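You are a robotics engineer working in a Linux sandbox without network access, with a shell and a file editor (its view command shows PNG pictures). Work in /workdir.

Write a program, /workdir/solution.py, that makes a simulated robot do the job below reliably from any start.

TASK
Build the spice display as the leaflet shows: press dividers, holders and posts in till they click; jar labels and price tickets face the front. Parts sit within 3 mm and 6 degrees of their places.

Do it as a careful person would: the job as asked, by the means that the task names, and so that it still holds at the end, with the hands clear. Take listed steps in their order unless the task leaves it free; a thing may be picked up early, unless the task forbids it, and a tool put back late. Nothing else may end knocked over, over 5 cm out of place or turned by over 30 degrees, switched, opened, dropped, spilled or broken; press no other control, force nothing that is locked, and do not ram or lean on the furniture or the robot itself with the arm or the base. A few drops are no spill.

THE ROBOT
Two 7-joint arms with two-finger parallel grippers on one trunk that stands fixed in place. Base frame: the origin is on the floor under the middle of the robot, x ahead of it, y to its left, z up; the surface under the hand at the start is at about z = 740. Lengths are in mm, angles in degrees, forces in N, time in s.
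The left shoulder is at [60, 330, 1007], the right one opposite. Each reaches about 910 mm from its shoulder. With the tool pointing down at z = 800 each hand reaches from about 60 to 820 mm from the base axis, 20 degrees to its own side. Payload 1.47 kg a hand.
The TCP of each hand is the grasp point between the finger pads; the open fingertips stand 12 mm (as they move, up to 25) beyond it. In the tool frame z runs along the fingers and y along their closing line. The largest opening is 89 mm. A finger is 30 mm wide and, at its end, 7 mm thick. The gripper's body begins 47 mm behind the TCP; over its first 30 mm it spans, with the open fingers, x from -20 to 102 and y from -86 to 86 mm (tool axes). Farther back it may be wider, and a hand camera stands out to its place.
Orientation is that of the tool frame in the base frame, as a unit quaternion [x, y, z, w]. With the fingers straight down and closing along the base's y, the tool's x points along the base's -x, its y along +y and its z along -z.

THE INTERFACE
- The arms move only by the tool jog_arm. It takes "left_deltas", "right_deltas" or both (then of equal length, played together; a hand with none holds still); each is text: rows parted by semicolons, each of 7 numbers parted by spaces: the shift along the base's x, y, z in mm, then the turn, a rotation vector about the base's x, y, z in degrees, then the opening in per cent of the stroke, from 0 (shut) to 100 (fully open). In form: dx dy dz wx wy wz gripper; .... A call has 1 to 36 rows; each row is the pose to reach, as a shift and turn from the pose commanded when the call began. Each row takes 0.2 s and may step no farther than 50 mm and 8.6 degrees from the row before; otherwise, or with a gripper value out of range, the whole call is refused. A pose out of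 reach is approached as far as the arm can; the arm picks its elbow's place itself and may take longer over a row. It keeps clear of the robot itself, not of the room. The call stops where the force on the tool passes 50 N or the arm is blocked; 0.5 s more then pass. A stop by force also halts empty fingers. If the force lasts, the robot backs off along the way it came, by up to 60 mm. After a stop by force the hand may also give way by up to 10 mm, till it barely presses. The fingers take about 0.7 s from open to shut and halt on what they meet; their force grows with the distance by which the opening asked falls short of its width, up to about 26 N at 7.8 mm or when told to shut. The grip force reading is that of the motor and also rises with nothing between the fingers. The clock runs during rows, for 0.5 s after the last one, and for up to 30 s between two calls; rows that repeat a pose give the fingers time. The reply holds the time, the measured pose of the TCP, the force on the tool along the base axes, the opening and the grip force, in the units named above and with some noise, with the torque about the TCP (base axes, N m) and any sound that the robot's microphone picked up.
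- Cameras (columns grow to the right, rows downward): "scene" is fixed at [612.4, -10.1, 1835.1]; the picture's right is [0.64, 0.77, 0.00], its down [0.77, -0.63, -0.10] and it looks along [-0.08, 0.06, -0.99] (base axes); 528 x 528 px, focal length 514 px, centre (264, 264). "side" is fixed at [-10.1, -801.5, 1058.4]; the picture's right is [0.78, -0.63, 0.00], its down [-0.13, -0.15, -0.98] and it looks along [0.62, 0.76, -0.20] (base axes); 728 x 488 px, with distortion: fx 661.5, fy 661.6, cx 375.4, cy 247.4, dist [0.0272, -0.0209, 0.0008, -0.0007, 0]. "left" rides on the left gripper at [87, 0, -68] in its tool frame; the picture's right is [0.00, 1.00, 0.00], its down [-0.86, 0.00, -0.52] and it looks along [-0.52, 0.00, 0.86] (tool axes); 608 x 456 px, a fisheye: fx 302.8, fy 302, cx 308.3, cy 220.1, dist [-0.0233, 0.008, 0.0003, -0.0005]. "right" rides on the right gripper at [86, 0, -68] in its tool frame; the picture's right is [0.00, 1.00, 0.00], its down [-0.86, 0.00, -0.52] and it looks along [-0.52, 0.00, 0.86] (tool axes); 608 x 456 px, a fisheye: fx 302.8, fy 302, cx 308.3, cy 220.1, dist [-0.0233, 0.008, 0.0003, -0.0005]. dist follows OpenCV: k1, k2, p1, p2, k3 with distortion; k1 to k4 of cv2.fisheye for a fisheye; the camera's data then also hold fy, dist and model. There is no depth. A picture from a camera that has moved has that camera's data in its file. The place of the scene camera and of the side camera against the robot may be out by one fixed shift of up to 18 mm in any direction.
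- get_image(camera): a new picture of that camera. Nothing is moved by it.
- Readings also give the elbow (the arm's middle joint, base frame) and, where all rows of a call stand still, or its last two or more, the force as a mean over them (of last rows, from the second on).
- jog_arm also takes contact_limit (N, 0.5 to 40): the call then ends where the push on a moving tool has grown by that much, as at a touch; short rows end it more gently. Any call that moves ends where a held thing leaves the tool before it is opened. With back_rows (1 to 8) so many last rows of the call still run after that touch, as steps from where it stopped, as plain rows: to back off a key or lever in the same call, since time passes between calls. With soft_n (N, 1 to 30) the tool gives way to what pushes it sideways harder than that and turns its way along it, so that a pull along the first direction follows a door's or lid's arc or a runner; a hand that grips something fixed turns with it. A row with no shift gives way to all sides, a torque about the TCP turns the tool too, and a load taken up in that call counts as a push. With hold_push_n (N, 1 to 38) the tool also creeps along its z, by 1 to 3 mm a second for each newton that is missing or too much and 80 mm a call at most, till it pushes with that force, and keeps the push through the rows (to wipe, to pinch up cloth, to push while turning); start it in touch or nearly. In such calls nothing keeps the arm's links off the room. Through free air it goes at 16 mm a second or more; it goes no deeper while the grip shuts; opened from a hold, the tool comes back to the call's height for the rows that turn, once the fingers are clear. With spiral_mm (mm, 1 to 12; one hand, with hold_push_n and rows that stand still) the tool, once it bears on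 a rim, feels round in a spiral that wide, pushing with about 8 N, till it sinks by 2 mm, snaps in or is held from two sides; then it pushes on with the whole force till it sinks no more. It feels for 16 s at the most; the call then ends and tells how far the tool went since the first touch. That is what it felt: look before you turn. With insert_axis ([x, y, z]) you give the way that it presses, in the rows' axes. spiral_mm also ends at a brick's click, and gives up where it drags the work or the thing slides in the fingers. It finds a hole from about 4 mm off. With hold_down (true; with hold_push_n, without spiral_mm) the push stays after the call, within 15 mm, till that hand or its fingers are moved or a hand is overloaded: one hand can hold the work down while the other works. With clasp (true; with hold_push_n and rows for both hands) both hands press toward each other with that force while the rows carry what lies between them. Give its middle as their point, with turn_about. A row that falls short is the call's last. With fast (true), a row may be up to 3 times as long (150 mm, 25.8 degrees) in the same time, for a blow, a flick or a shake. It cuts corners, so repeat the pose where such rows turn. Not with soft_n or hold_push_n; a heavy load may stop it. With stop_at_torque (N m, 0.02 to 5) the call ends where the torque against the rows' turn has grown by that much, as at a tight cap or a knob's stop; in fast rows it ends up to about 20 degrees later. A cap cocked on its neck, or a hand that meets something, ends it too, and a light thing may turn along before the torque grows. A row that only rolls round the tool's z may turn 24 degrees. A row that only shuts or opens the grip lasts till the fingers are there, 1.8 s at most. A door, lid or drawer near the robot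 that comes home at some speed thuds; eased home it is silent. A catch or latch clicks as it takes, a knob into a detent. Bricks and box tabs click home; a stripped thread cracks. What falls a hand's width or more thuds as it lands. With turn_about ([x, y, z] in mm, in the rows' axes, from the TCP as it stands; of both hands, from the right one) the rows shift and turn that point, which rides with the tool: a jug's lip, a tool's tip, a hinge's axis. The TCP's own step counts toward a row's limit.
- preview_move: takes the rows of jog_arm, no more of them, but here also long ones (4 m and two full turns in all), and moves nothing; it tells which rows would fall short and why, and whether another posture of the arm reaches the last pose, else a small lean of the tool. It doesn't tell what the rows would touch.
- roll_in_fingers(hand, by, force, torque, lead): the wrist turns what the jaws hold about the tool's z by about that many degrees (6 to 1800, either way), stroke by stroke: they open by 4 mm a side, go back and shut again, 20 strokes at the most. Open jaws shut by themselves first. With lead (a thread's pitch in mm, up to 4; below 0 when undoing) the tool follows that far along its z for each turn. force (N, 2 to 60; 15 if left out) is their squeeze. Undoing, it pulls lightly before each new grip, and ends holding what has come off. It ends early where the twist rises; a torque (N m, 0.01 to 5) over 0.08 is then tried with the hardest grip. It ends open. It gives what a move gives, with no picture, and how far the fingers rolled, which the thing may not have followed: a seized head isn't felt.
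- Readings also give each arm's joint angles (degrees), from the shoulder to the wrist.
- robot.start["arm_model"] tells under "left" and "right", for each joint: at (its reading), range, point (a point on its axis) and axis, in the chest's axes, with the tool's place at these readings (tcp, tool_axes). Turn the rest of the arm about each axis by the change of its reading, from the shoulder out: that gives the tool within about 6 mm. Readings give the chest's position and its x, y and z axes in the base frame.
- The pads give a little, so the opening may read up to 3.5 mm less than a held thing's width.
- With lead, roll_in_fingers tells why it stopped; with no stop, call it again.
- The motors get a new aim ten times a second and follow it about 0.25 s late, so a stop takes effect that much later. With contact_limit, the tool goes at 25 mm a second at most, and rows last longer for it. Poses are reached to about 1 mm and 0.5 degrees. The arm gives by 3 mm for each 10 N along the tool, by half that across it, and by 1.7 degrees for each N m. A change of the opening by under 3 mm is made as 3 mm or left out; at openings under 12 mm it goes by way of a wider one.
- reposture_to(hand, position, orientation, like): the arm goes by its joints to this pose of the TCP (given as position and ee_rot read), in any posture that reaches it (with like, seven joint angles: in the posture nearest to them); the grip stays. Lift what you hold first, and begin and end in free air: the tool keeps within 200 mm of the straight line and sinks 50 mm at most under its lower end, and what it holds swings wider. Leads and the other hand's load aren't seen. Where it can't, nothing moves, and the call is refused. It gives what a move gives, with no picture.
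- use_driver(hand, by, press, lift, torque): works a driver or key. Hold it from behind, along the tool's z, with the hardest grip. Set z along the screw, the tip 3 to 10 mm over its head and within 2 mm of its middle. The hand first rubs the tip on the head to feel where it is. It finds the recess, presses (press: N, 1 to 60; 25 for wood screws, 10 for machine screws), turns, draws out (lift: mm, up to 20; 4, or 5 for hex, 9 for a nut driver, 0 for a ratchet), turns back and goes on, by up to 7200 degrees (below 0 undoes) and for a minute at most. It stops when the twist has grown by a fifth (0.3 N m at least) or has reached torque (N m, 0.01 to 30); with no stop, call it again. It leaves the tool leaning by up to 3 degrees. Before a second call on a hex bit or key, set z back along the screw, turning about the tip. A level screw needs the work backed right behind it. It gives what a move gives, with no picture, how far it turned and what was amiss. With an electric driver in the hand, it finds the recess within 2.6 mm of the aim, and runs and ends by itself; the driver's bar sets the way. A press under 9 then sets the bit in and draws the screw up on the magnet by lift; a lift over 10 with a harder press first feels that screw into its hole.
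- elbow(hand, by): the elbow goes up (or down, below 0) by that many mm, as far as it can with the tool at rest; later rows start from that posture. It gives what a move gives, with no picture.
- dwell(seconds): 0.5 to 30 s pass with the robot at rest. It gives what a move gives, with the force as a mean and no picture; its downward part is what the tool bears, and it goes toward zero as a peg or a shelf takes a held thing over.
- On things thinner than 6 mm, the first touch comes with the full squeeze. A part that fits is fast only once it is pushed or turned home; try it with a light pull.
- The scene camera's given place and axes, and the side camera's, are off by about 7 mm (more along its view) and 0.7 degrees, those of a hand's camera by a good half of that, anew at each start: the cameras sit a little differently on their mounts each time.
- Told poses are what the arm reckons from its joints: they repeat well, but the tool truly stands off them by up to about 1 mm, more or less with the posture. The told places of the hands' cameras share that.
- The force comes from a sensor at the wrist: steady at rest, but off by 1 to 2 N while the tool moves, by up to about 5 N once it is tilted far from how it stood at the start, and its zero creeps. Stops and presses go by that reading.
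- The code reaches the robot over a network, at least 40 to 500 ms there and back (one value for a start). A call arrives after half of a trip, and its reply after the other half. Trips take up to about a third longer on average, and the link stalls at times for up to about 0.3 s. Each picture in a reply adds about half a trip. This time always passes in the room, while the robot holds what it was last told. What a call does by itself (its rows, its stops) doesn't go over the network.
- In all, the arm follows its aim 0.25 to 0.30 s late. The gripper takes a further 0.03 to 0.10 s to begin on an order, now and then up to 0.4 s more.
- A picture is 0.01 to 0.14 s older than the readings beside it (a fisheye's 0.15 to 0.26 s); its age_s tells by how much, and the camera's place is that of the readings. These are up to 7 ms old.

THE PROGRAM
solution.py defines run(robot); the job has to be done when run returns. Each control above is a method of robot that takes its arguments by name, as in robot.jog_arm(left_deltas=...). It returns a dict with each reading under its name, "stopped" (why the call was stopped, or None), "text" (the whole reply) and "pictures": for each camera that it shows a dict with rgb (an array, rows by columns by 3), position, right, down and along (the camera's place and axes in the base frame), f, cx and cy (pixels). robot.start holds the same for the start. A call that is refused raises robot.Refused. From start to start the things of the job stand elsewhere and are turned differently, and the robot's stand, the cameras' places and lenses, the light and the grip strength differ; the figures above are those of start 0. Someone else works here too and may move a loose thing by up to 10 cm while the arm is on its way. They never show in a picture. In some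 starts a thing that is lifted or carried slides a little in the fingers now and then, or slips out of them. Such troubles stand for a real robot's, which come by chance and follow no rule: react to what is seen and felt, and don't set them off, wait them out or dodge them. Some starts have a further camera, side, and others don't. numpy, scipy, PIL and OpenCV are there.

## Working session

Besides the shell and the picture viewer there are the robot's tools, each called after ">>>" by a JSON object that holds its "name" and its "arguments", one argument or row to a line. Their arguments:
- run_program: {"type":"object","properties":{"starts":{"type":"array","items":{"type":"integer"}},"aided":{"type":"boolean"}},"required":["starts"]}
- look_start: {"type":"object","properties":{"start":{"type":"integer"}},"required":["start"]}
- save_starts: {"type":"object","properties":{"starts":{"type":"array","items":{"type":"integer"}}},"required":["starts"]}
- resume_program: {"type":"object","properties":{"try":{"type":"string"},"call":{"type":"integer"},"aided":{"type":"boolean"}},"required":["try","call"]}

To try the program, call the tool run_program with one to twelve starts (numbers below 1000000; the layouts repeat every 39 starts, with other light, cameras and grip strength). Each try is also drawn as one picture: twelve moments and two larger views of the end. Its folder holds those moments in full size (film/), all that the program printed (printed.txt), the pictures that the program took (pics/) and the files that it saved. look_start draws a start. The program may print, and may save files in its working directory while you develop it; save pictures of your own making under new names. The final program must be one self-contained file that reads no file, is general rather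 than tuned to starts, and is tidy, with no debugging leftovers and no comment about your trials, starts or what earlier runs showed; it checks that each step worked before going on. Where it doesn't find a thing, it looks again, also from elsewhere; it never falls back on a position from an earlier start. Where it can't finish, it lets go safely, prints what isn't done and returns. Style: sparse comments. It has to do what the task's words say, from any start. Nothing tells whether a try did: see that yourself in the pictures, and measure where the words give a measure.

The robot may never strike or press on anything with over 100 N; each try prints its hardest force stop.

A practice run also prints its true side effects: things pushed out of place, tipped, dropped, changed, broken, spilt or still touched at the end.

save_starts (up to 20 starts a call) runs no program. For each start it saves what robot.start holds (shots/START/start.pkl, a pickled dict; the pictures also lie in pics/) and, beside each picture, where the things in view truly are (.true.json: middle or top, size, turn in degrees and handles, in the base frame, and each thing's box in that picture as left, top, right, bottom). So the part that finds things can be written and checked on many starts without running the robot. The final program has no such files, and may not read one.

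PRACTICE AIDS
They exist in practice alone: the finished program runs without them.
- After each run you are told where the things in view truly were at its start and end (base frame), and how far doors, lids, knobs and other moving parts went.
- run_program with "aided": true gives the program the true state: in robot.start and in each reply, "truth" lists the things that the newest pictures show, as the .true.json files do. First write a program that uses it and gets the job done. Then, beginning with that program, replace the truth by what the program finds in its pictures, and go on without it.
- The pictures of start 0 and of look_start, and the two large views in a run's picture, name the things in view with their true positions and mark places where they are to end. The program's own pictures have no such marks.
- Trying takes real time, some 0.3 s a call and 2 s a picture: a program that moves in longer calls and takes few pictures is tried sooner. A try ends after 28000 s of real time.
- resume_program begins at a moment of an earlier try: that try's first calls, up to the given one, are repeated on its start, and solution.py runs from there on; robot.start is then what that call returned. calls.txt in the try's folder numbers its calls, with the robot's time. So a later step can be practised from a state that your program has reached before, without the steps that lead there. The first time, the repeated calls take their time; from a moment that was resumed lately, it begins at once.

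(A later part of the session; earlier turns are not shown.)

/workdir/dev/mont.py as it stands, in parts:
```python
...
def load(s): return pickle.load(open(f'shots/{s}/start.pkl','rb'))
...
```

View /workdir/view/m_scene_0.png

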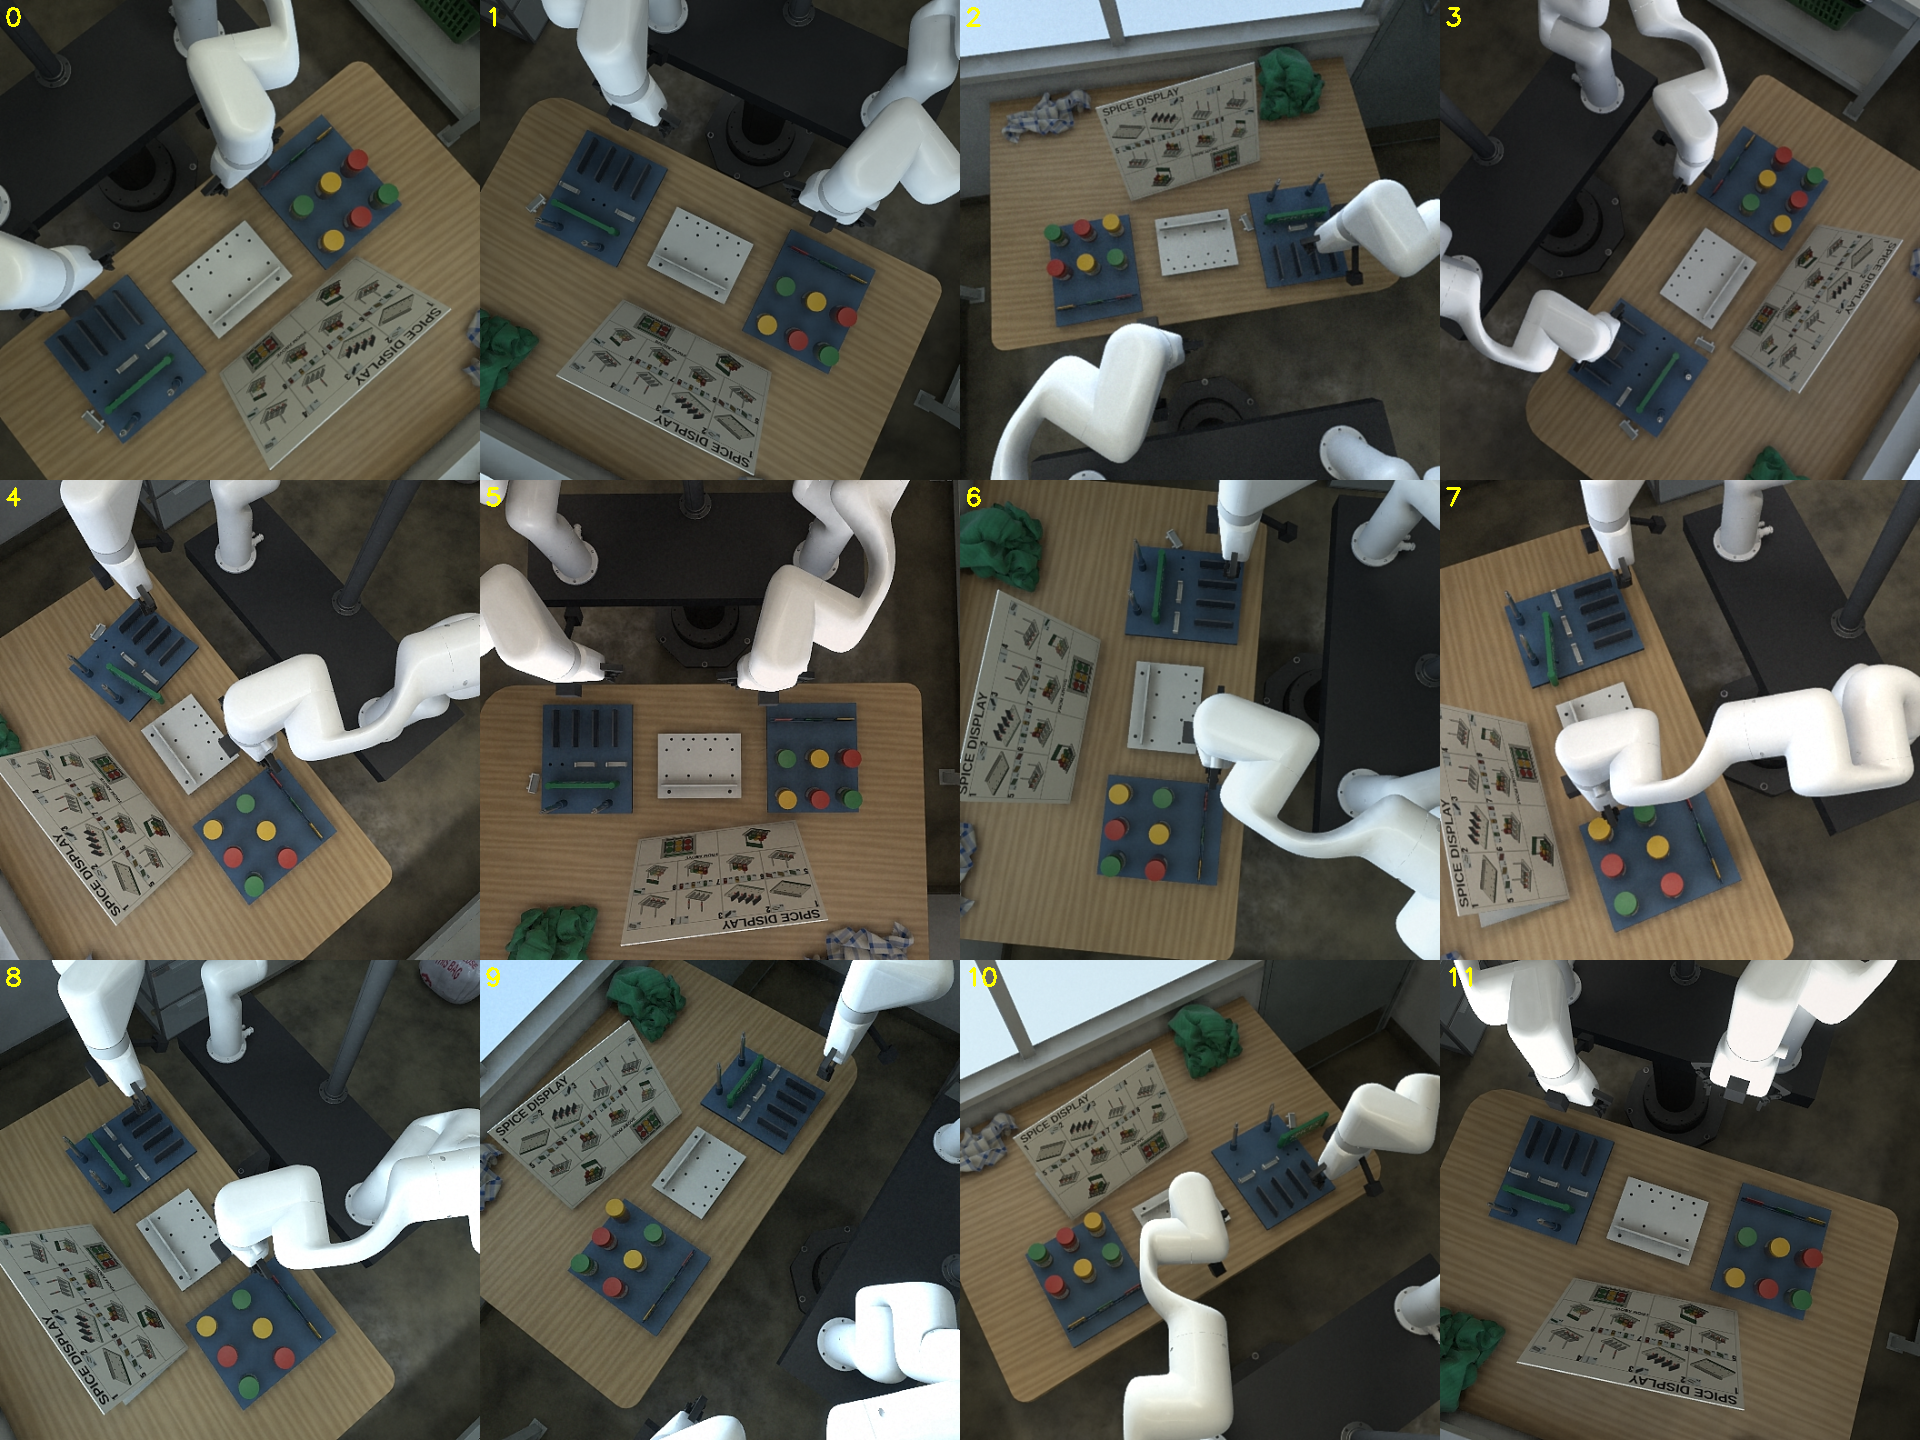

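View /workdir/view/m_right_0.png

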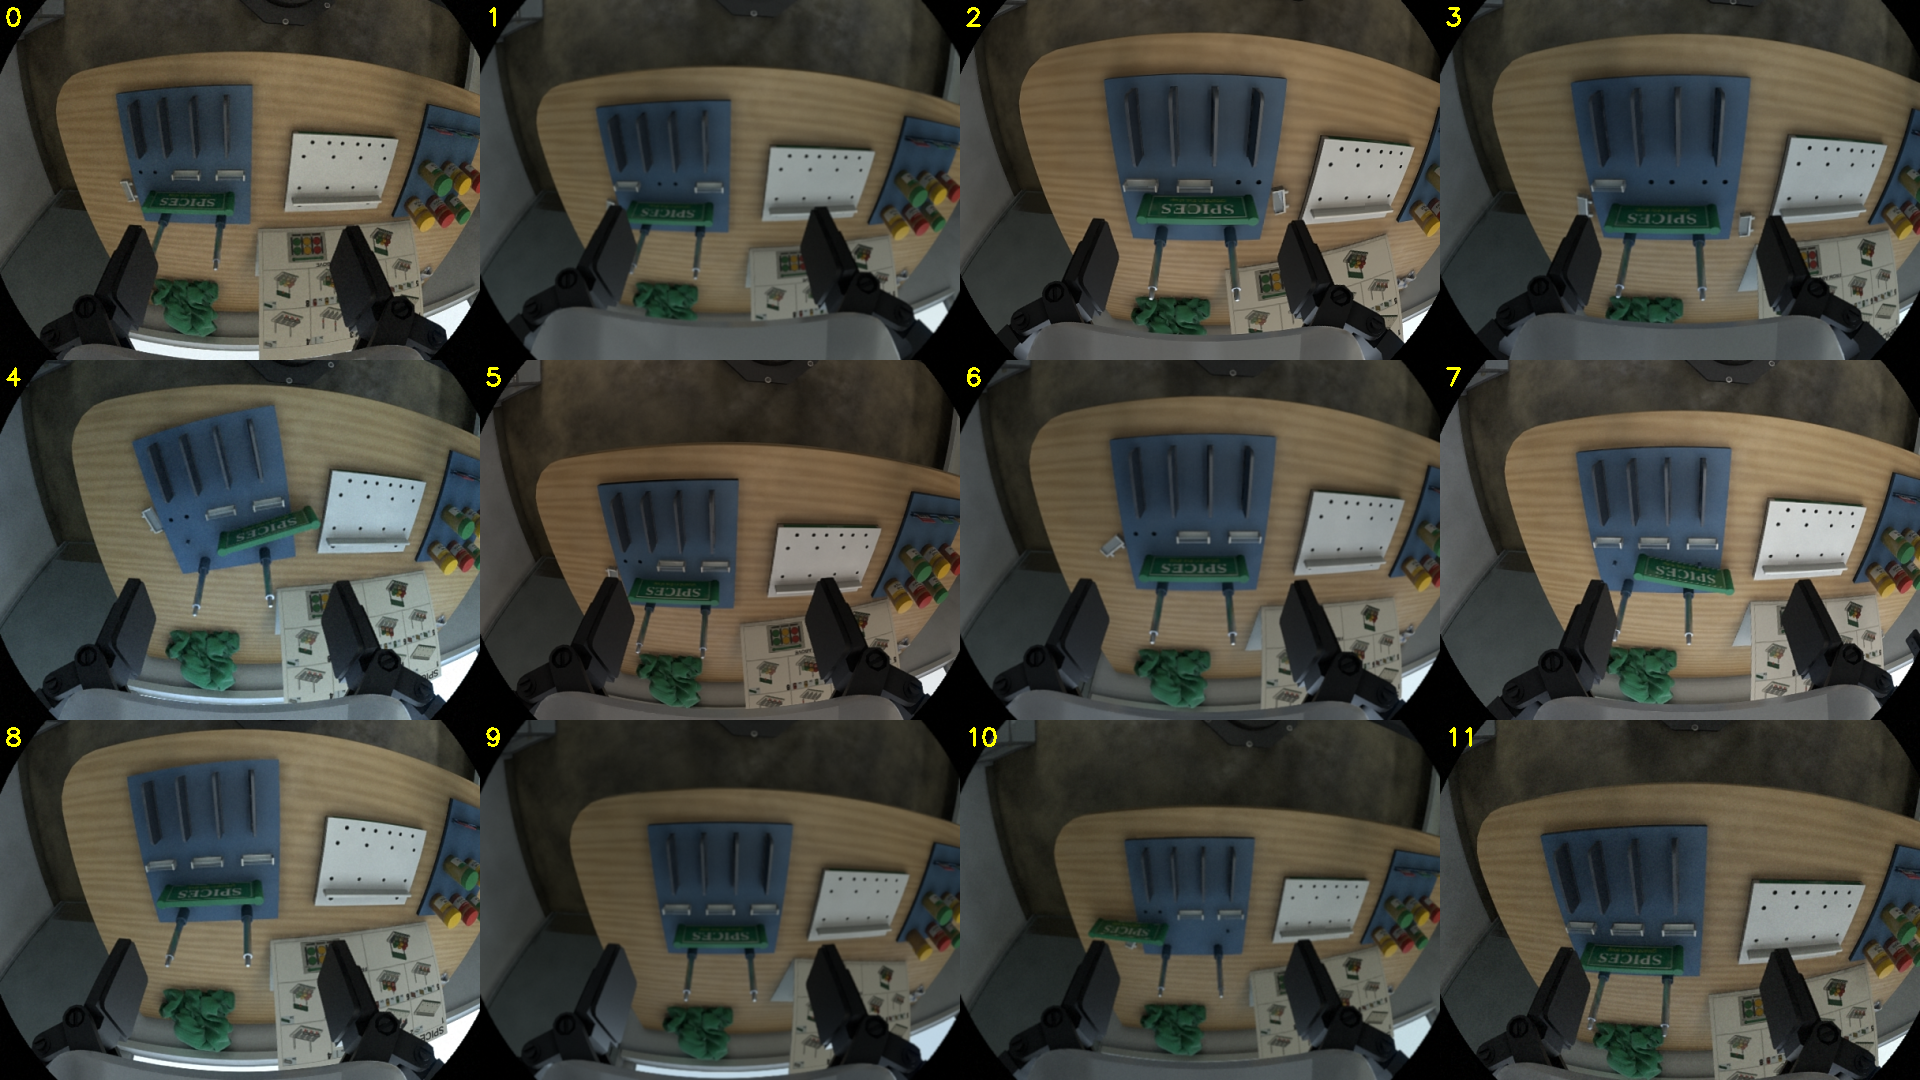

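```bash
cd /workdir; cat > dev/lst.py <<'E'
import pickle, json
for s in range(39):
    d=pickle.load(open(f'shots/{s}/start.pkl','rb'))
    T={}
    for c in d['pictures']:
        for t in json.load(open(f'shots/{s}/pics/000_{c}.true.json'))['things']:
            T[(t['name'],tuple(t['centre']))]=t
    g=lambda n:[t for k,t in sorted(T.items()) if t['name']==n]
    f=lambda t:'(%d,%d,%d y%d t%d)'%(*t['centre'],t['yaw'],t['tilt'])
    print(s,'sign',*map(f,g('header sign')),'hold',*map(f,g('ticket holder')),'div',f(g('lane divider')[0]),'gt',f(g('green price ticket')[0]), 'jy',[int(t['yaw']) for n in ('chilli flake jar','five spice jar','green pepper jar') for t in g(n)], [t['name'] for t in T.values() if t['tilt'] and t['name']!='ticket holder'])
E
python3 dev/lst.py
```

```text
0 sign (614,-290,779 y-90 t0) hold (563,-290,758 y-90 t0) (563,-208,758 y-90 t0) div (468,-368,768 y-90 t0) gt (448,310,770 y-90 t0) jy [-112, -76, -65, -82, -107, -100] []
1 sign (664,-240,779 y-90 t0) hold (613,-158,758 y-90 t0) (689,-385,746 y-18 t90) div (518,-318,768 y-90 t0) gt (498,360,770 y-90 t0) jy [-112, -76, -65, -82, -107, -100] []
2 sign (694,-336,779 y90 t0) hold (663,-340,758 y-90 t0) (703,-196,746 y15 t90) div (568,-418,768 y-90 t0) gt (536,259,770 y-88 t0) jy [-110, -74, -63, -80, -105, -98] []
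3 sign (664,-240,779 y-90 t0) hold (672,-382,746 y-11 t90) (711,-90,746 y6 t90) div (518,-318,768 y-90 t0) gt (498,360,770 y-90 t0) jy [-112, -76, -65, -82, -107, -100] []
4 sign (538,-159,779 y-70 t0) hold (496,-157,758 y-78 t0) (513,-237,758 y-78 t0) div (404,-181,768 y-78 t0) gt (398,360,770 y-90 t0) jy [-112, -76, -65, -82, -107, -100] []
5 sign (664,-290,779 y-90 t0) hold (613,-290,758 y-90 t0) (613,-208,758 y-90 t0) div (518,-368,768 y-90 t0) gt (498,310,770 y-90 t0) jy [-112, -76, -65, -82, -107, -100] []
6 sign (614,-140,779 y-90 t0) hold (563,-140,758 y-90 t0) (563,-58,758 y-90 t0) div (468,-218,768 y-90 t0) gt (448,460,770 y-90 t0) jy [-112, -76, -65, -82, -107, -100] []
7 sign (619,-186,779 y77 t0) hold (563,-240,758 y-90 t0) (563,-158,758 y-90 t0) div (468,-318,768 y-90 t0) gt (448,360,770 y-90 t0) jy [-112, -76, -65, -82, -107, -100] []
8 sign (564,-191,779 y-87 t0) hold (508,-112,758 y-87 t0) (513,-194,758 y-87 t0) div (414,-121,768 y-87 t0) gt (398,410,770 y-90 t0) jy [-112, -76, -65, -82, -107, -100] []
9 sign (664,-140,779 y-90 t0) hold (613,-140,758 y-90 t0) (613,-58,758 y-90 t0) div (518,-218,768 y-90 t0) gt (498,460,770 y-90 t0) jy [-112, -76, -65, 91, -107, -100] []
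10 sign (647,-379,777 y91 t7) hold (613,-240,758 y-90 t0) (613,-158,758 y-90 t0) div (518,-318,768 y-90 t0) gt (498,360,770 y-90 t0) jy [-112, -76, -65, -82, -107, -100] ['header sign']
11 sign (664,-140,779 y-90 t0) hold (613,-140,758 y-90 t0) (613,-58,758 y-90 t0) div (518,-218,768 y-90 t0) gt (498,460,770 y-90 t0) jy [-112, -76, -65, -82, -107, -100] []
12 sign (614,-340,779 y-90 t0) hold (563,-340,758 y-90 t0) (563,-258,758 y-90 t0) div (468,-418,768 y-90 t0) gt (448,260,770 y-90 t0) jy [-112, -76, -65, -82, -107, -100] []
13 sign (664,-240,779 y-90 t0) hold (613,-240,758 y-90 t0) (613,-158,758 y-90 t0) div (518,-318,768 y-90 t0) gt (498,360,770 y-90 t0) jy [-112, -76, -65, -82, -107, -100] []
14 sign (664,-240,779 y-90 t0) hold (613,-158,758 y-90 t0) (657,-391,746 y-176 t90) div (518,-318,768 y-90 t0) gt (498,360,770 y-90 t0) jy [-112, -76, -65, -82, -107, -100] []
15 sign (664,-240,779 y-90 t0) hold (613,-240,758 y-90 t0) (613,-158,758 y-90 t0) div (518,-318,768 y-90 t0) gt (498,360,770 y-90 t0) jy [-112, -76, -65, -82, -107, -100] []
16 sign (614,-290,779 y-90 t0) hold (563,-290,758 y-90 t0) (563,-208,758 y-90 t0) div (468,-368,768 y-90 t0) gt (436,308,770 y-87 t0) jy [-109, -73, -62, -79, -104, 36] []
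17 sign (614,-290,779 y-90 t0) hold (563,-290,758 y-90 t0) (563,-208,758 y-90 t0) div (468,-368,768 y-90 t0) gt (449,308,770 y-87 t0) jy [-109, -73, -62, -79, -104, -97] []
18 sign (597,-354,779 y-87 t0) hold (563,-340,758 y-90 t0) (563,-258,758 y-90 t0) div (468,-418,768 y-90 t0) gt (448,260,770 y-90 t0) jy [-112, -76, -65, -82, -107, -100] []
19 sign (664,-240,779 y-90 t0) hold (613,-240,758 y-90 t0) (613,-158,758 y-90 t0) div (518,-318,768 y-90 t0) gt (498,360,770 y-90 t0) jy [-112, -76, -65, -82, -107, -100] []
20 sign (623,-329,779 y-87 t0) hold (563,-290,758 y-90 t0) (563,-208,758 y-90 t0) div (468,-368,768 y-90 t0) gt (442,309,770 y-87 t0) jy [-109, -73, -62, -79, -104, 1] []
21 sign (692,-354,749 y23 t90) hold (563,-190,758 y-90 t0) (563,-108,758 y-90 t0) div (468,-268,768 y-90 t0) gt (448,410,770 y-90 t0) jy [-112, -76, -65, -82, -107, -69] ['header sign']
22 sign (564,-290,779 y-90 t0) hold (513,-290,758 y-90 t0) (513,-208,758 y-90 t0) div (418,-368,768 y-90 t0) gt (398,310,770 y-90 t0) jy [-112, -76, -65, -82, -107, -100] []
23 sign (614,-290,779 y-90 t0) hold (563,-208,758 y-90 t0) (590,-440,746 y166 t90) div (468,-368,768 y-90 t0) gt (448,310,770 y-90 t0) jy [-112, -76, -65, -16, -107, -48] []
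24 sign (614,-290,779 y-90 t0) hold (563,-290,758 y-90 t0) (563,-208,758 y-90 t0) div (468,-368,768 y-90 t0) gt (448,310,770 y-90 t0) jy [-112, -76, -65, -82, -107, -78] []
25 sign (664,-340,779 y-90 t0) hold (613,-340,758 y-90 t0) (613,-258,758 y-90 t0) div (518,-418,768 y-90 t0) gt (498,260,770 y-90 t0) jy [-112, -76, -65, -82, -107, -100] []
26 sign (534,-528,767 y0 t0) hold (463,-390,758 y-90 t0) (463,-308,758 y-90 t0) div (368,-468,768 y-90 t0) gt (350,199,770 y-85 t0) jy [-107, -71, -60, -77, -2, 136] []
27 sign (573,-183,779 y100 t0) hold (513,-140,758 y-90 t0) (513,-58,758 y-90 t0) div (418,-218,768 y-90 t0) gt (398,460,770 y-90 t0) jy [-112, -76, -65, -82, -107, -100] []
28 sign (667,-287,779 y-90 t0) hold (616,-288,758 y-90 t0) (616,-206,758 y-90 t0) div (521,-314,768 y-90 t0) gt (498,310,770 y-90 t0) jy [-112, -76, -65, -82, -107, -100] []
29 sign (614,-290,779 y-90 t0) hold (563,-290,758 y-90 t0) (563,-208,758 y-90 t0) div (468,-368,768 y-90 t0) gt (448,310,770 y-90 t0) jy [-112, -76, -65, -82, -107, -100] []
30 sign (614,-290,779 y-90 t0) hold (563,-208,758 y-90 t0) (588,-434,746 y-3 t90) div (468,-368,768 y-90 t0) gt (441,307,770 y-88 t0) jy [-110, -74, -63, -80, -105, 173] []
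31 sign (564,-140,779 y-90 t0) hold (513,-58,758 y-90 t0) (623,-288,746 y175 t90) div (418,-218,768 y-90 t0) gt (398,450,770 y-85 t0) jy [-107, -71, -60, -77, -167, -95] []
32 sign (664,-190,779 y-90 t0) hold (613,-190,758 y-90 t0) (613,-108,758 y-90 t0) div (518,-268,768 y-90 t0) gt (498,410,770 y-90 t0) jy [-112, -76, -65, -82, -107, -100] []
33 sign (703,-237,779 y-163 t0) hold (613,-158,758 y-90 t0) (695,-389,746 y166 t90) div (518,-318,768 y-90 t0) gt (498,360,770 y-90 t0) jy [-112, -76, -65, -82, -107, -100] []
34 sign (624,-260,779 y88 t0) hold (563,-190,758 y-90 t0) (563,-108,758 y-90 t0) div (468,-268,768 y-90 t0) gt (448,410,770 y-90 t0) jy [-112, -76, -65, -82, -107, -100] []
35 sign (669,-336,767 y176 t0) hold (613,-190,758 y-90 t0) (613,-108,758 y-90 t0) div (518,-268,768 y-90 t0) gt (498,410,770 y-90 t0) jy [-112, -76, -65, -82, -107, -100] []
36 sign (714,-145,779 y-162 t0) hold (596,-107,758 y-78 t0) (613,-187,758 y-78 t0) div (504,-130,768 y-78 t0) gt (498,410,770 y-90 t0) jy [-112, -76, -65, -82, -107, -100] []
37 sign (523,-383,767 y9 t0) hold (513,-240,758 y-90 t0) (513,-158,758 y-90 t0) div (418,-318,768 y-90 t0) gt (398,360,770 y-90 t0) jy [-112, -76, -65, -82, -107, -100] []
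38 sign (606,-325,767 y-170 t0) hold (557,-107,758 y-86 t0) (563,-189,758 y-86 t0) div (463,-118,768 y-86 t0) gt (448,410,770 y-90 t0) jy [-112, -76, -65, -82, -107, 156] []
```

View /workdir/view/m_scene_12.png

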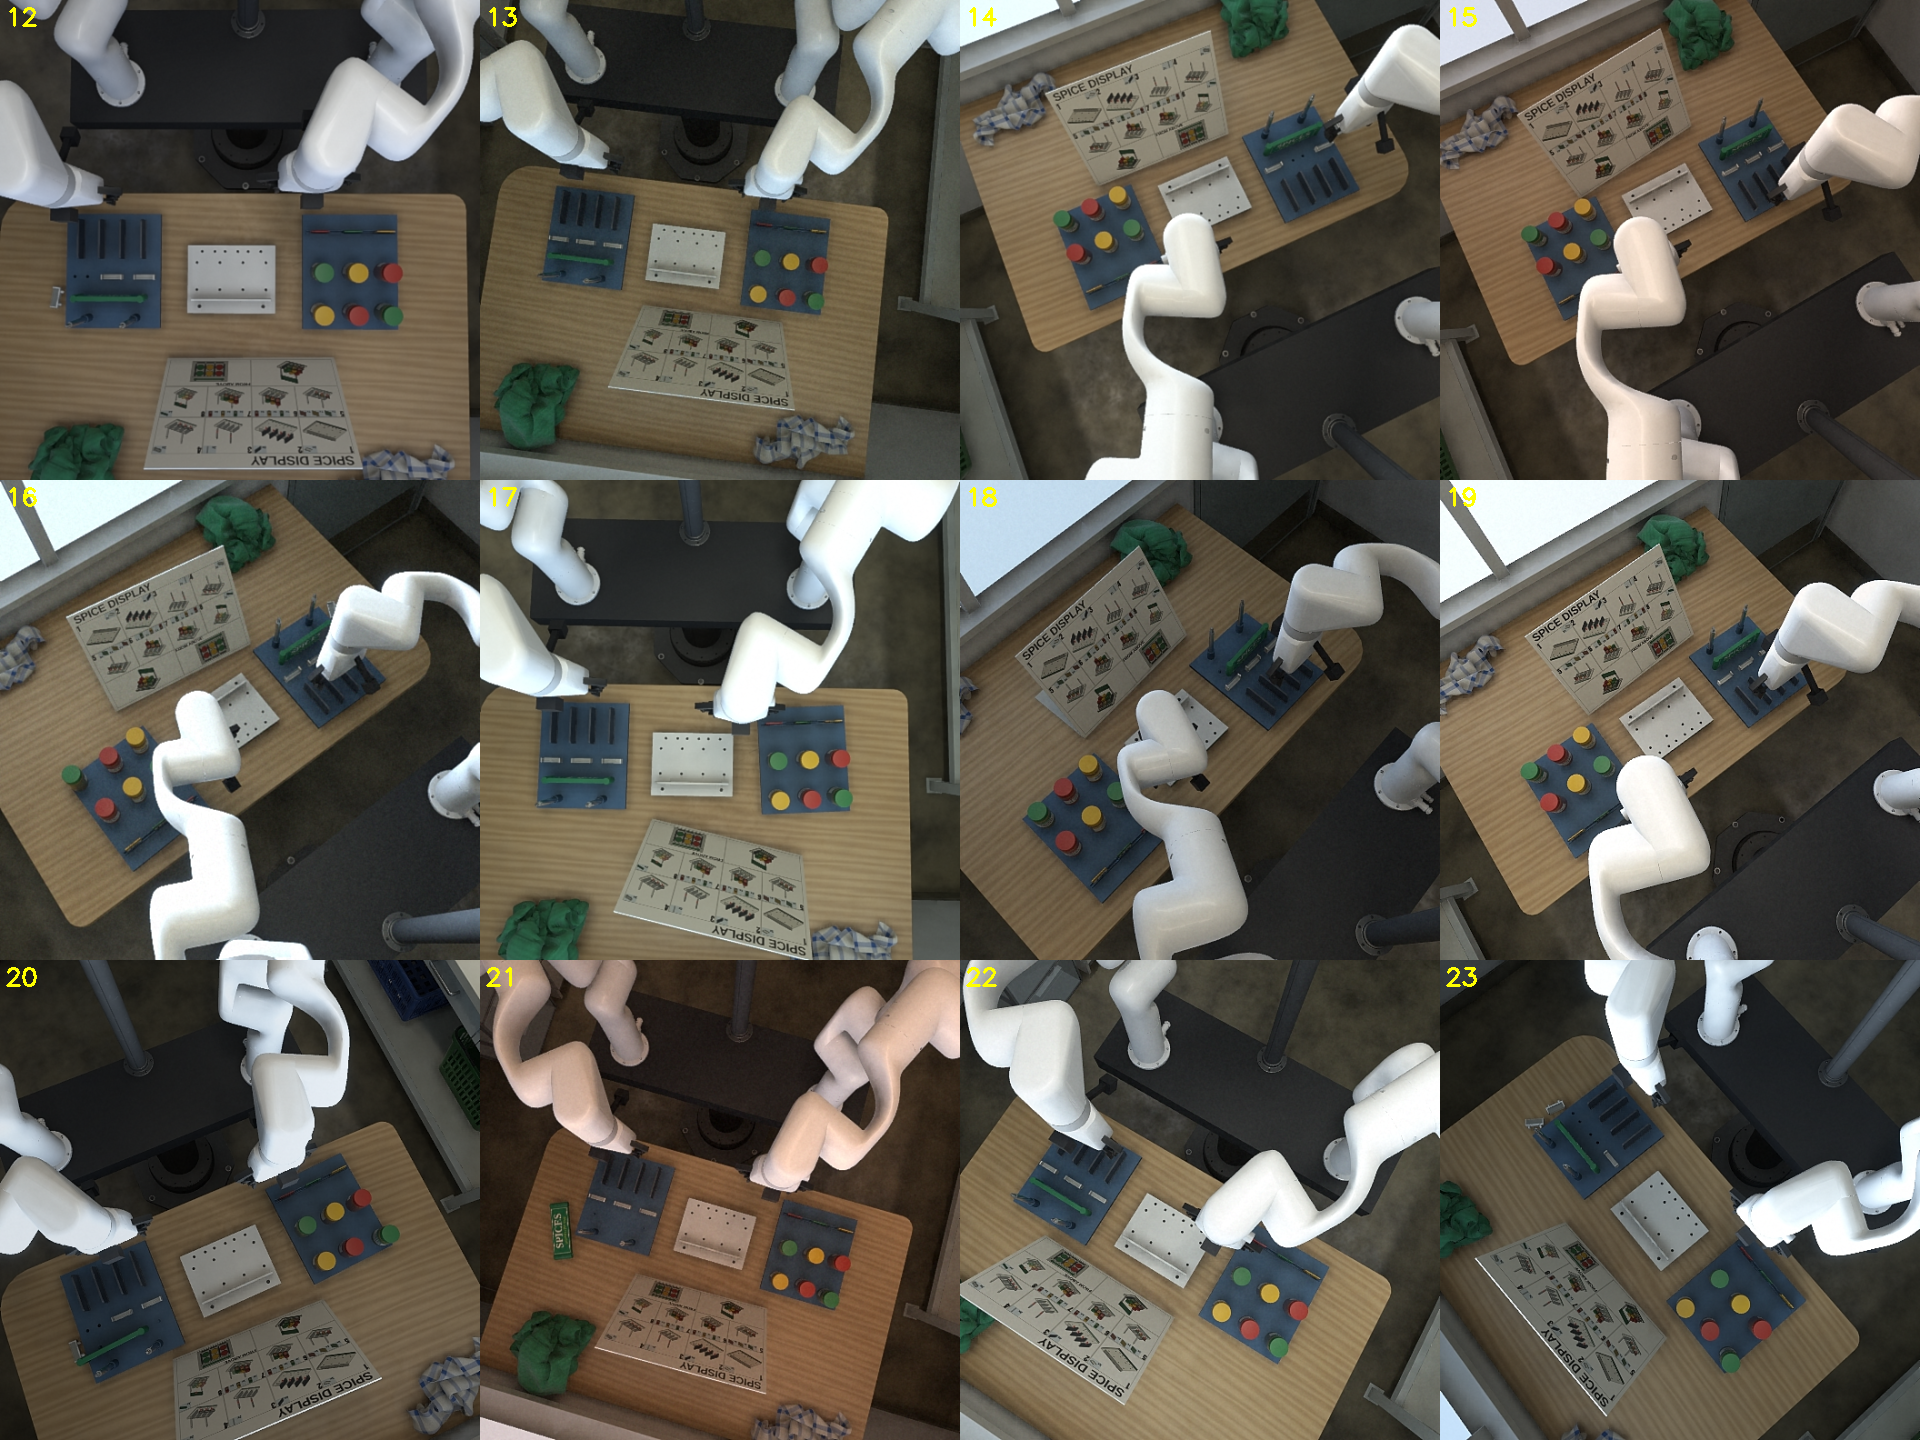

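View /workdir/view/m_scene_24.png

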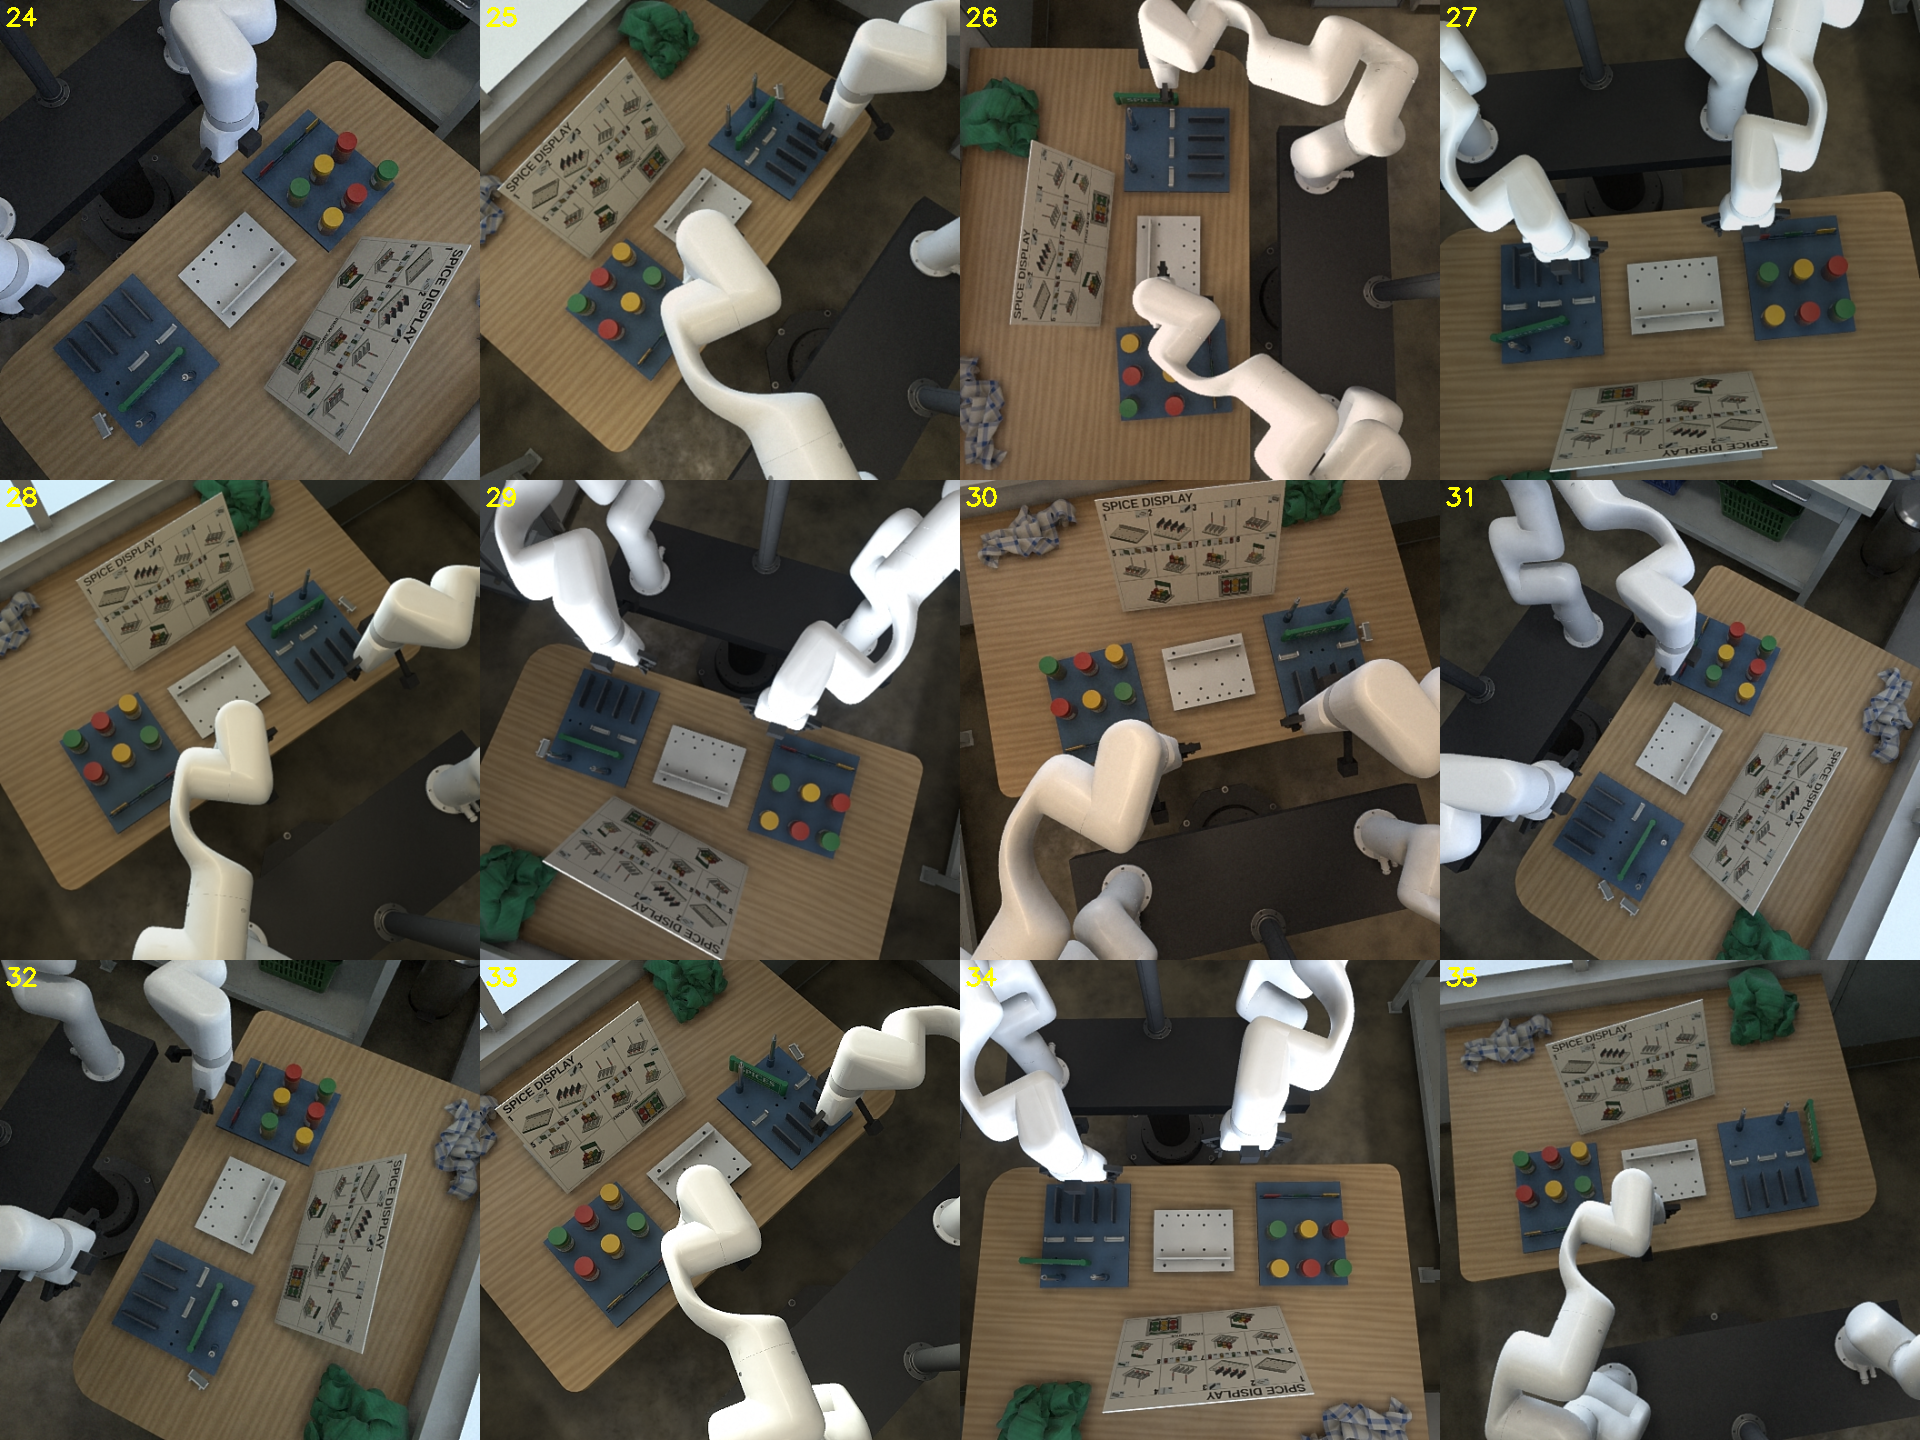

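```bash
cd /workdir; cat > solution.py <<'E'
import numpy as np, os, sys
from scipy.spatial.transform import Rotation as Rot
DOWN=np.array([[-1,0,0],[0,1,0],[0,0,-1.]])
def RZ(a): return Rot.from_euler('z',a,degrees=True).as_matrix()
def RY(a): return Rot.from_euler('y',a,degrees=True).as_matrix()
def RX(a): return Rot.from_euler('x',a,degrees=True).as_matrix()
class B:
    def __init__(s,robot): s.r=robot; s.last=robot.start; s.g={'left':100,'right':100}
    def pose(s,h): return np.array(s.last[h+'_position']),Rot.from_quat(s.last[h+'_ee_rot']).as_matrix()
    def go(s,h,p,R,g=None,**k):
        p0,R0=s.pose(h); d=np.array(p)-p0; w=Rot.from_matrix(R@R0.T).as_rotvec(degrees=True)
        if g is not None: s.g[h]=g
        n=int(max(1,np.ceil(np.linalg.norm(d)/40),np.ceil(np.linalg.norm(w)/8)))
        rows=[list(d*i/n)+list(w*i/n)+[s.g[h]] for i in list(range(1,n+1))+[n,n]]
        s.last=s.r.jog_arm(**{h+'_deltas':';'.join(' '.join('%.2f'%v for v in r) for r in rows)},**k)
        print(h,np.round(p),'->',s.last[h+'_position'],s.last['stopped'],s.last['t'],list(s.last['pictures']))
        return s.last
def run(robot):
    print(os.getcwd(),os.listdir('.'),os.path.exists('/workdir/dev'),sys.argv,os.cpu_count())
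    print([a for a in dir(robot) if not a.startswith('_')])
    b=B(robot)
    r=b.go('left',[440,300,1050],DOWN); print(r['text'])
    b.go('right',[480,-290,950],DOWN); r=robot.get_image(camera='right'); print(r['text'])
    b.go('right',[560,-400,900],DOWN); robot.get_image(camera='right')
    b.go('right',[560,-290,1000],DOWN)
    b.go('right',[560,-10,880],DOWN); robot.get_image(camera='right')
    for y,z in [(-80,1000),(60,1000),(60,900),(-80,900)]:
        b.go('right',[680,y,z],RY(-15)@DOWN); robot.get_image(camera='right')
    b.go('right',[500,-200,1000],DOWN)
    b.go('left',[500,310,930],DOWN); robot.get_image(camera='left')
    b.go('left',[420,310,830],RY(-20)@DOWN); robot.get_image(camera='left')
E
```

```text
(no output)
```

>>> {"name": "run_program", "arguments": {
  "starts": [0]
}}

```text
start 0: the program ran to its end; ended at 32 s after 21 calls; force stops 0; side effects: none; picture: runs/003_start0/film.png
truly, at the start (base frame, mm): header sign middle [614.0, -290.0, 779.0], turned -90.0 degrees; red price ticket middle [448.0, 230.0, 770.0], turned -90.0 degrees; chilli flake jar middle [648.0, 310.0, 794.0], turned -76.0 degrees; chilli flake jar middle [548.0, 390.0, 794.0], turned -112.0 degrees; yellow price ticket middle [448.0, 390.0, 770.0], turned -90.0 degrees; five spice jar middle [648.0, 230.0, 794.0], turned -82.0 degrees; five spice jar middle [548.0, 310.0, 794.0], turned -65.0 degrees; green price ticket middle [448.0, 310.0, 770.0], turned -90.0 degrees; green pepper jar middle [648.0, 390.0, 794.0], turned -100.0 degrees; green pepper jar middle [548.0, 230.0, 794.0], turned -107.0 degrees; lane divider middle [468.0, -212.0, 768.0], turned -90.0 degrees; lane divider middle [468.0, -264.0, 768.0], turned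 -90.0 degrees; lane divider middle [468.0, -316.0, 768.0], turned -90.0 degrees; lane divider middle [468.0, -368.0, 768.0], turned -90.0 degrees; ticket holder middle [563.0, -208.0, 758.0], turned -90.0 degrees; ticket holder middle [563.0, -290.0, 758.0], turned -90.0 degrees
truly, at the end (base frame, mm): header sign middle [614.0, -290.0, 779.0], turned -90.0 degrees; red price ticket middle [448.0, 230.0, 770.0], turned -90.0 degrees; chilli flake jar middle [648.0, 310.0, 794.0], turned -76.0 degrees; chilli flake jar middle [548.0, 390.0, 794.0], turned -112.0 degrees; yellow price ticket middle [448.0, 390.0, 770.0], turned -90.0 degrees; five spice jar middle [648.0, 230.0, 794.0], turned -82.0 degrees; five spice jar middle [548.0, 310.0, 794.0], turned -65.0 degrees; green price ticket middle [448.0, 310.0, 770.0], turned -90.0 degrees; green pepper jar middle [648.0, 390.0, 794.0], turned -100.0 degrees; green pepper jar middle [548.0, 230.0, 794.0], turned -107.0 degrees; lane divider middle [468.0, -212.0, 768.0], turned -90.0 degrees; lane divider middle [468.0, -264.0, 768.0], turned -90.0 degrees; lane divider middle [468.0, -316.0, 768.0], turned -90.0 degrees; lane divider middle [468.0, -368.0, 768.0], turned -90.0 degrees; ticket holder middle [563.0, -208.0, 758.0], turned -90.0 degrees; ticket holder middle [563.0, -290.0, 758.0], turned -90.0 degrees
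['Refused', 'start']
left [ 440  300 1050] -> [440.7, 299.9, 1050.4] None 2.2 []
t: 2.2
left_position: [440.7, 299.9, 1050.4]
left_ee_rot: [0.0, 1.0, 0.0, 0.0]
left_contact_force: [0.1, 0.1, 0.1]
left_mean force: [0.01, 0.35, 0.0]
left_ft_torque: [-0.01, 0.01, -0.01]
left_finger_gap: 88.8
left_finger_force: 0.0
left_joint angles: [31.8, -20.8, -22.9, 122.2, -8.2, 77.2, -167.9]
left_elbow: [21.0, 377.9, 1298.2]
right_position: [425.0, -183.3, 1071.0]
right_ee_rot: [0.0, 1.0, 0.0, 0.001]
right_contact_force: [0.1, -0.2, -0.1]
right_mean force: [0.17, -0.26, -0.01]
right_ft_torque: [0.04, 0.01, 0.0]
right_finger_gap: 88.8
right_finger_force: 0.0
right_joint angles: [82.7, -27.7, -47.8, 116.1, -20.4, 83.7, -139.4]
right_elbow: [85.0, -439.1, 1282.9]
left joints allow a turn about the tool's z of: [10.0, -360.0]
chest position: [-0.0, -0.0, 1007.1]
chest axes: [[1.0, 0.0, 0.0], [0.0, 1.0, 0.0], [0.0, 0.0, 1.0]]
right [ 480 -290  950] -> [480.1, -290.2, 949.6] None 4.6 []
taken
right [ 560 -400  900] -> [559.6, -400.4, 900.0] None 7.3 []
right [ 560 -290 1000] -> [559.9, -289.0, 1000.0] None 10.0 []
right [560 -10 880] -> [560.2, -10.3, 880.1] None 13.1 []
right [ 680  -80 1000] -> [680.3, -80.7, 1000.1] None 16.0 []
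right [ 680   60 1000] -> [680.1, -3.6, 999.9] None 18.3 []
right [680  60 900] -> [680.5, -0.8, 993.3] None 20.1 []
right [680 -80 900] -> [680.0, -80.4, 900.1] None 22.9 []
right [ 500 -200 1000] -> [499.7, -200.3, 1000.3] None 26.0 []
left [500 310 930] -> [499.8, 310.2, 930.5] None 28.1 []
left [420 310 830] -> [419.9, 309.3, 829.1] None 30.9 []
```

```bash
cd /workdir; ls -R runs/003_start0; cat runs/003_start0/calls.txt | cut -c1-200; cat runs/003_start0/pics/*right.json | head -c 600
```

```text
runs/003_start0:
calls.txt
film
film.png
pics
printed.txt
solution.py

runs/003_start0/film:
00_0s.png
01_7s.png
02_7s.png
03_13s.png
04_13s.png
05_18s.png
06_18s.png
07_26s.png
08_26s.png
09_31s.png
10_31s.png
11_32s.png

runs/003_start0/pics:
000_left.json
000_left.png
000_right.json
000_right.png
000_scene.json
000_scene.png
000_side.json
000_side.png
003_right.json
003_right.png
006_right.json
006_right.png
010_right.json
010_right.png
012_right.json
012_right.png
015_right.json
015_right.png
017_right.json
017_right.png
019_right.json
019_right.png
023_left.json
023_left.png
025_left.json
025_left.png
1 2.2 s jog_arm
2 4.6 s jog_arm
3 5.0 s get_image
4 7.3 s jog_arm
5 7.7 s get_image
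6 10.0 s jog_arm
7 13.1 s jog_arm
8 13.4 s get_image
9 16.0 s jog_arm
10 16.5 s get_image
11 18.3 s jog_arm
12 18.7 s get_image
13 20.1 s jog_arm
14 20.6 s get_image
15 22.9 s jog_arm
16 23.3 s get_image
17 26.0 s jog_arm
18 28.1 s jog_arm
19 28.5 s get_image
20 30.9 s jog_arm
21 31.3 s get_image
{"position": [338.4, -180.6, 1138.1], "right": [0.0013, 1.0, -0.0001], "down": [0.8551, -0.001, 0.5185], "along": [0.5185, -0.0007, -0.8551], "f": 302.8, "cx": 308.3, "cy": 220.1, "fy": 302.0, "dist": [-0.0233, 0.008, 0.0003, -0.0005], "model": "fisheye", "age_s": 0.23}{"position": [393.5, -287.4, 1017.0], "right": [0.0012, 1.0, -0.0003], "down": [0.8551, -0.0009, 0.5185], "along": [0.5185, -0.0008, -0.8551], "f": 302.8, "cx": 308.3, "cy": 220.1, "fy": 302.0, "dist": [-0.0233, 0.008, 0.0003, -0.0005], "model": "fisheye", "age_s": 0.223}{"position": [472.9, -397.4, 967.2], "right": [0.0011, 1.0
```

```bash
cd /workdir; cat > dev/v.py <<'E'
# usage: v.py out scale [flip] files... (file may be path:x0,y0,x1,y1)
import sys, numpy as np, cv2
from PIL import Image
out=sys.argv[1]; sc=float(sys.argv[2]); a=sys.argv[3:]; flip=False; cols=2; gam=1
while a and a[0].startswith('-'):
    if a[0]=='-f': flip=True
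    if a[0].startswith('-c'): cols=int(a[0][2:])
    if a[0].startswith('-g'): gam=float(a[0][2:])
    a=a[1:]
ims=[]
for f in a:
    box=None
    if ':' in f: f,b=f.split(':'); box=[int(v) for v in b.split(',')]
    im=np.array(Image.open(f).convert('RGB'))
    if box: im=im[box[1]:box[3],box[0]:box[2]]
    if flip: im=im[::-1,::-1]
    im=(255*(im/255.)**gam).astype(np.uint8)
    im=cv2.resize(im,None,fx=sc,fy=sc,interpolation=cv2.INTER_CUBIC if sc>1 else cv2.INTER_AREA)
    cv2.putText(im,f.split('/')[-1][:-4],(3,14),0,0.45,(255,255,0),1)
    ims.append(im)
H=max(i.shape[0] for i in ims); W=max(i.shape[1] for i in ims)
ims=[cv2.copyMakeBorder(i,0,H-i.shape[0],0,W-i.shape[1],0) for i in ims]
cols=min(cols,len(ims))
while len(ims)%cols: ims.append(np.zeros_like(ims[0]))
Image.fromarray(np.vstack([np.hstack(ims[i:i+cols]) for i in range(0,len(ims),cols)])).save('/workdir/view/'+out+'.png')
E
P=runs/003_start0/pics; python3 dev/v.py a 1.3 -f -g0.7 $P/003_right.png $P/006_right.png $P/010_right.png $P/023_left.png;  python3 dev/v.py b 1.5 -f -g0.7 $P/015_right.png $P/019_right.png
```

```text
(no output)
```

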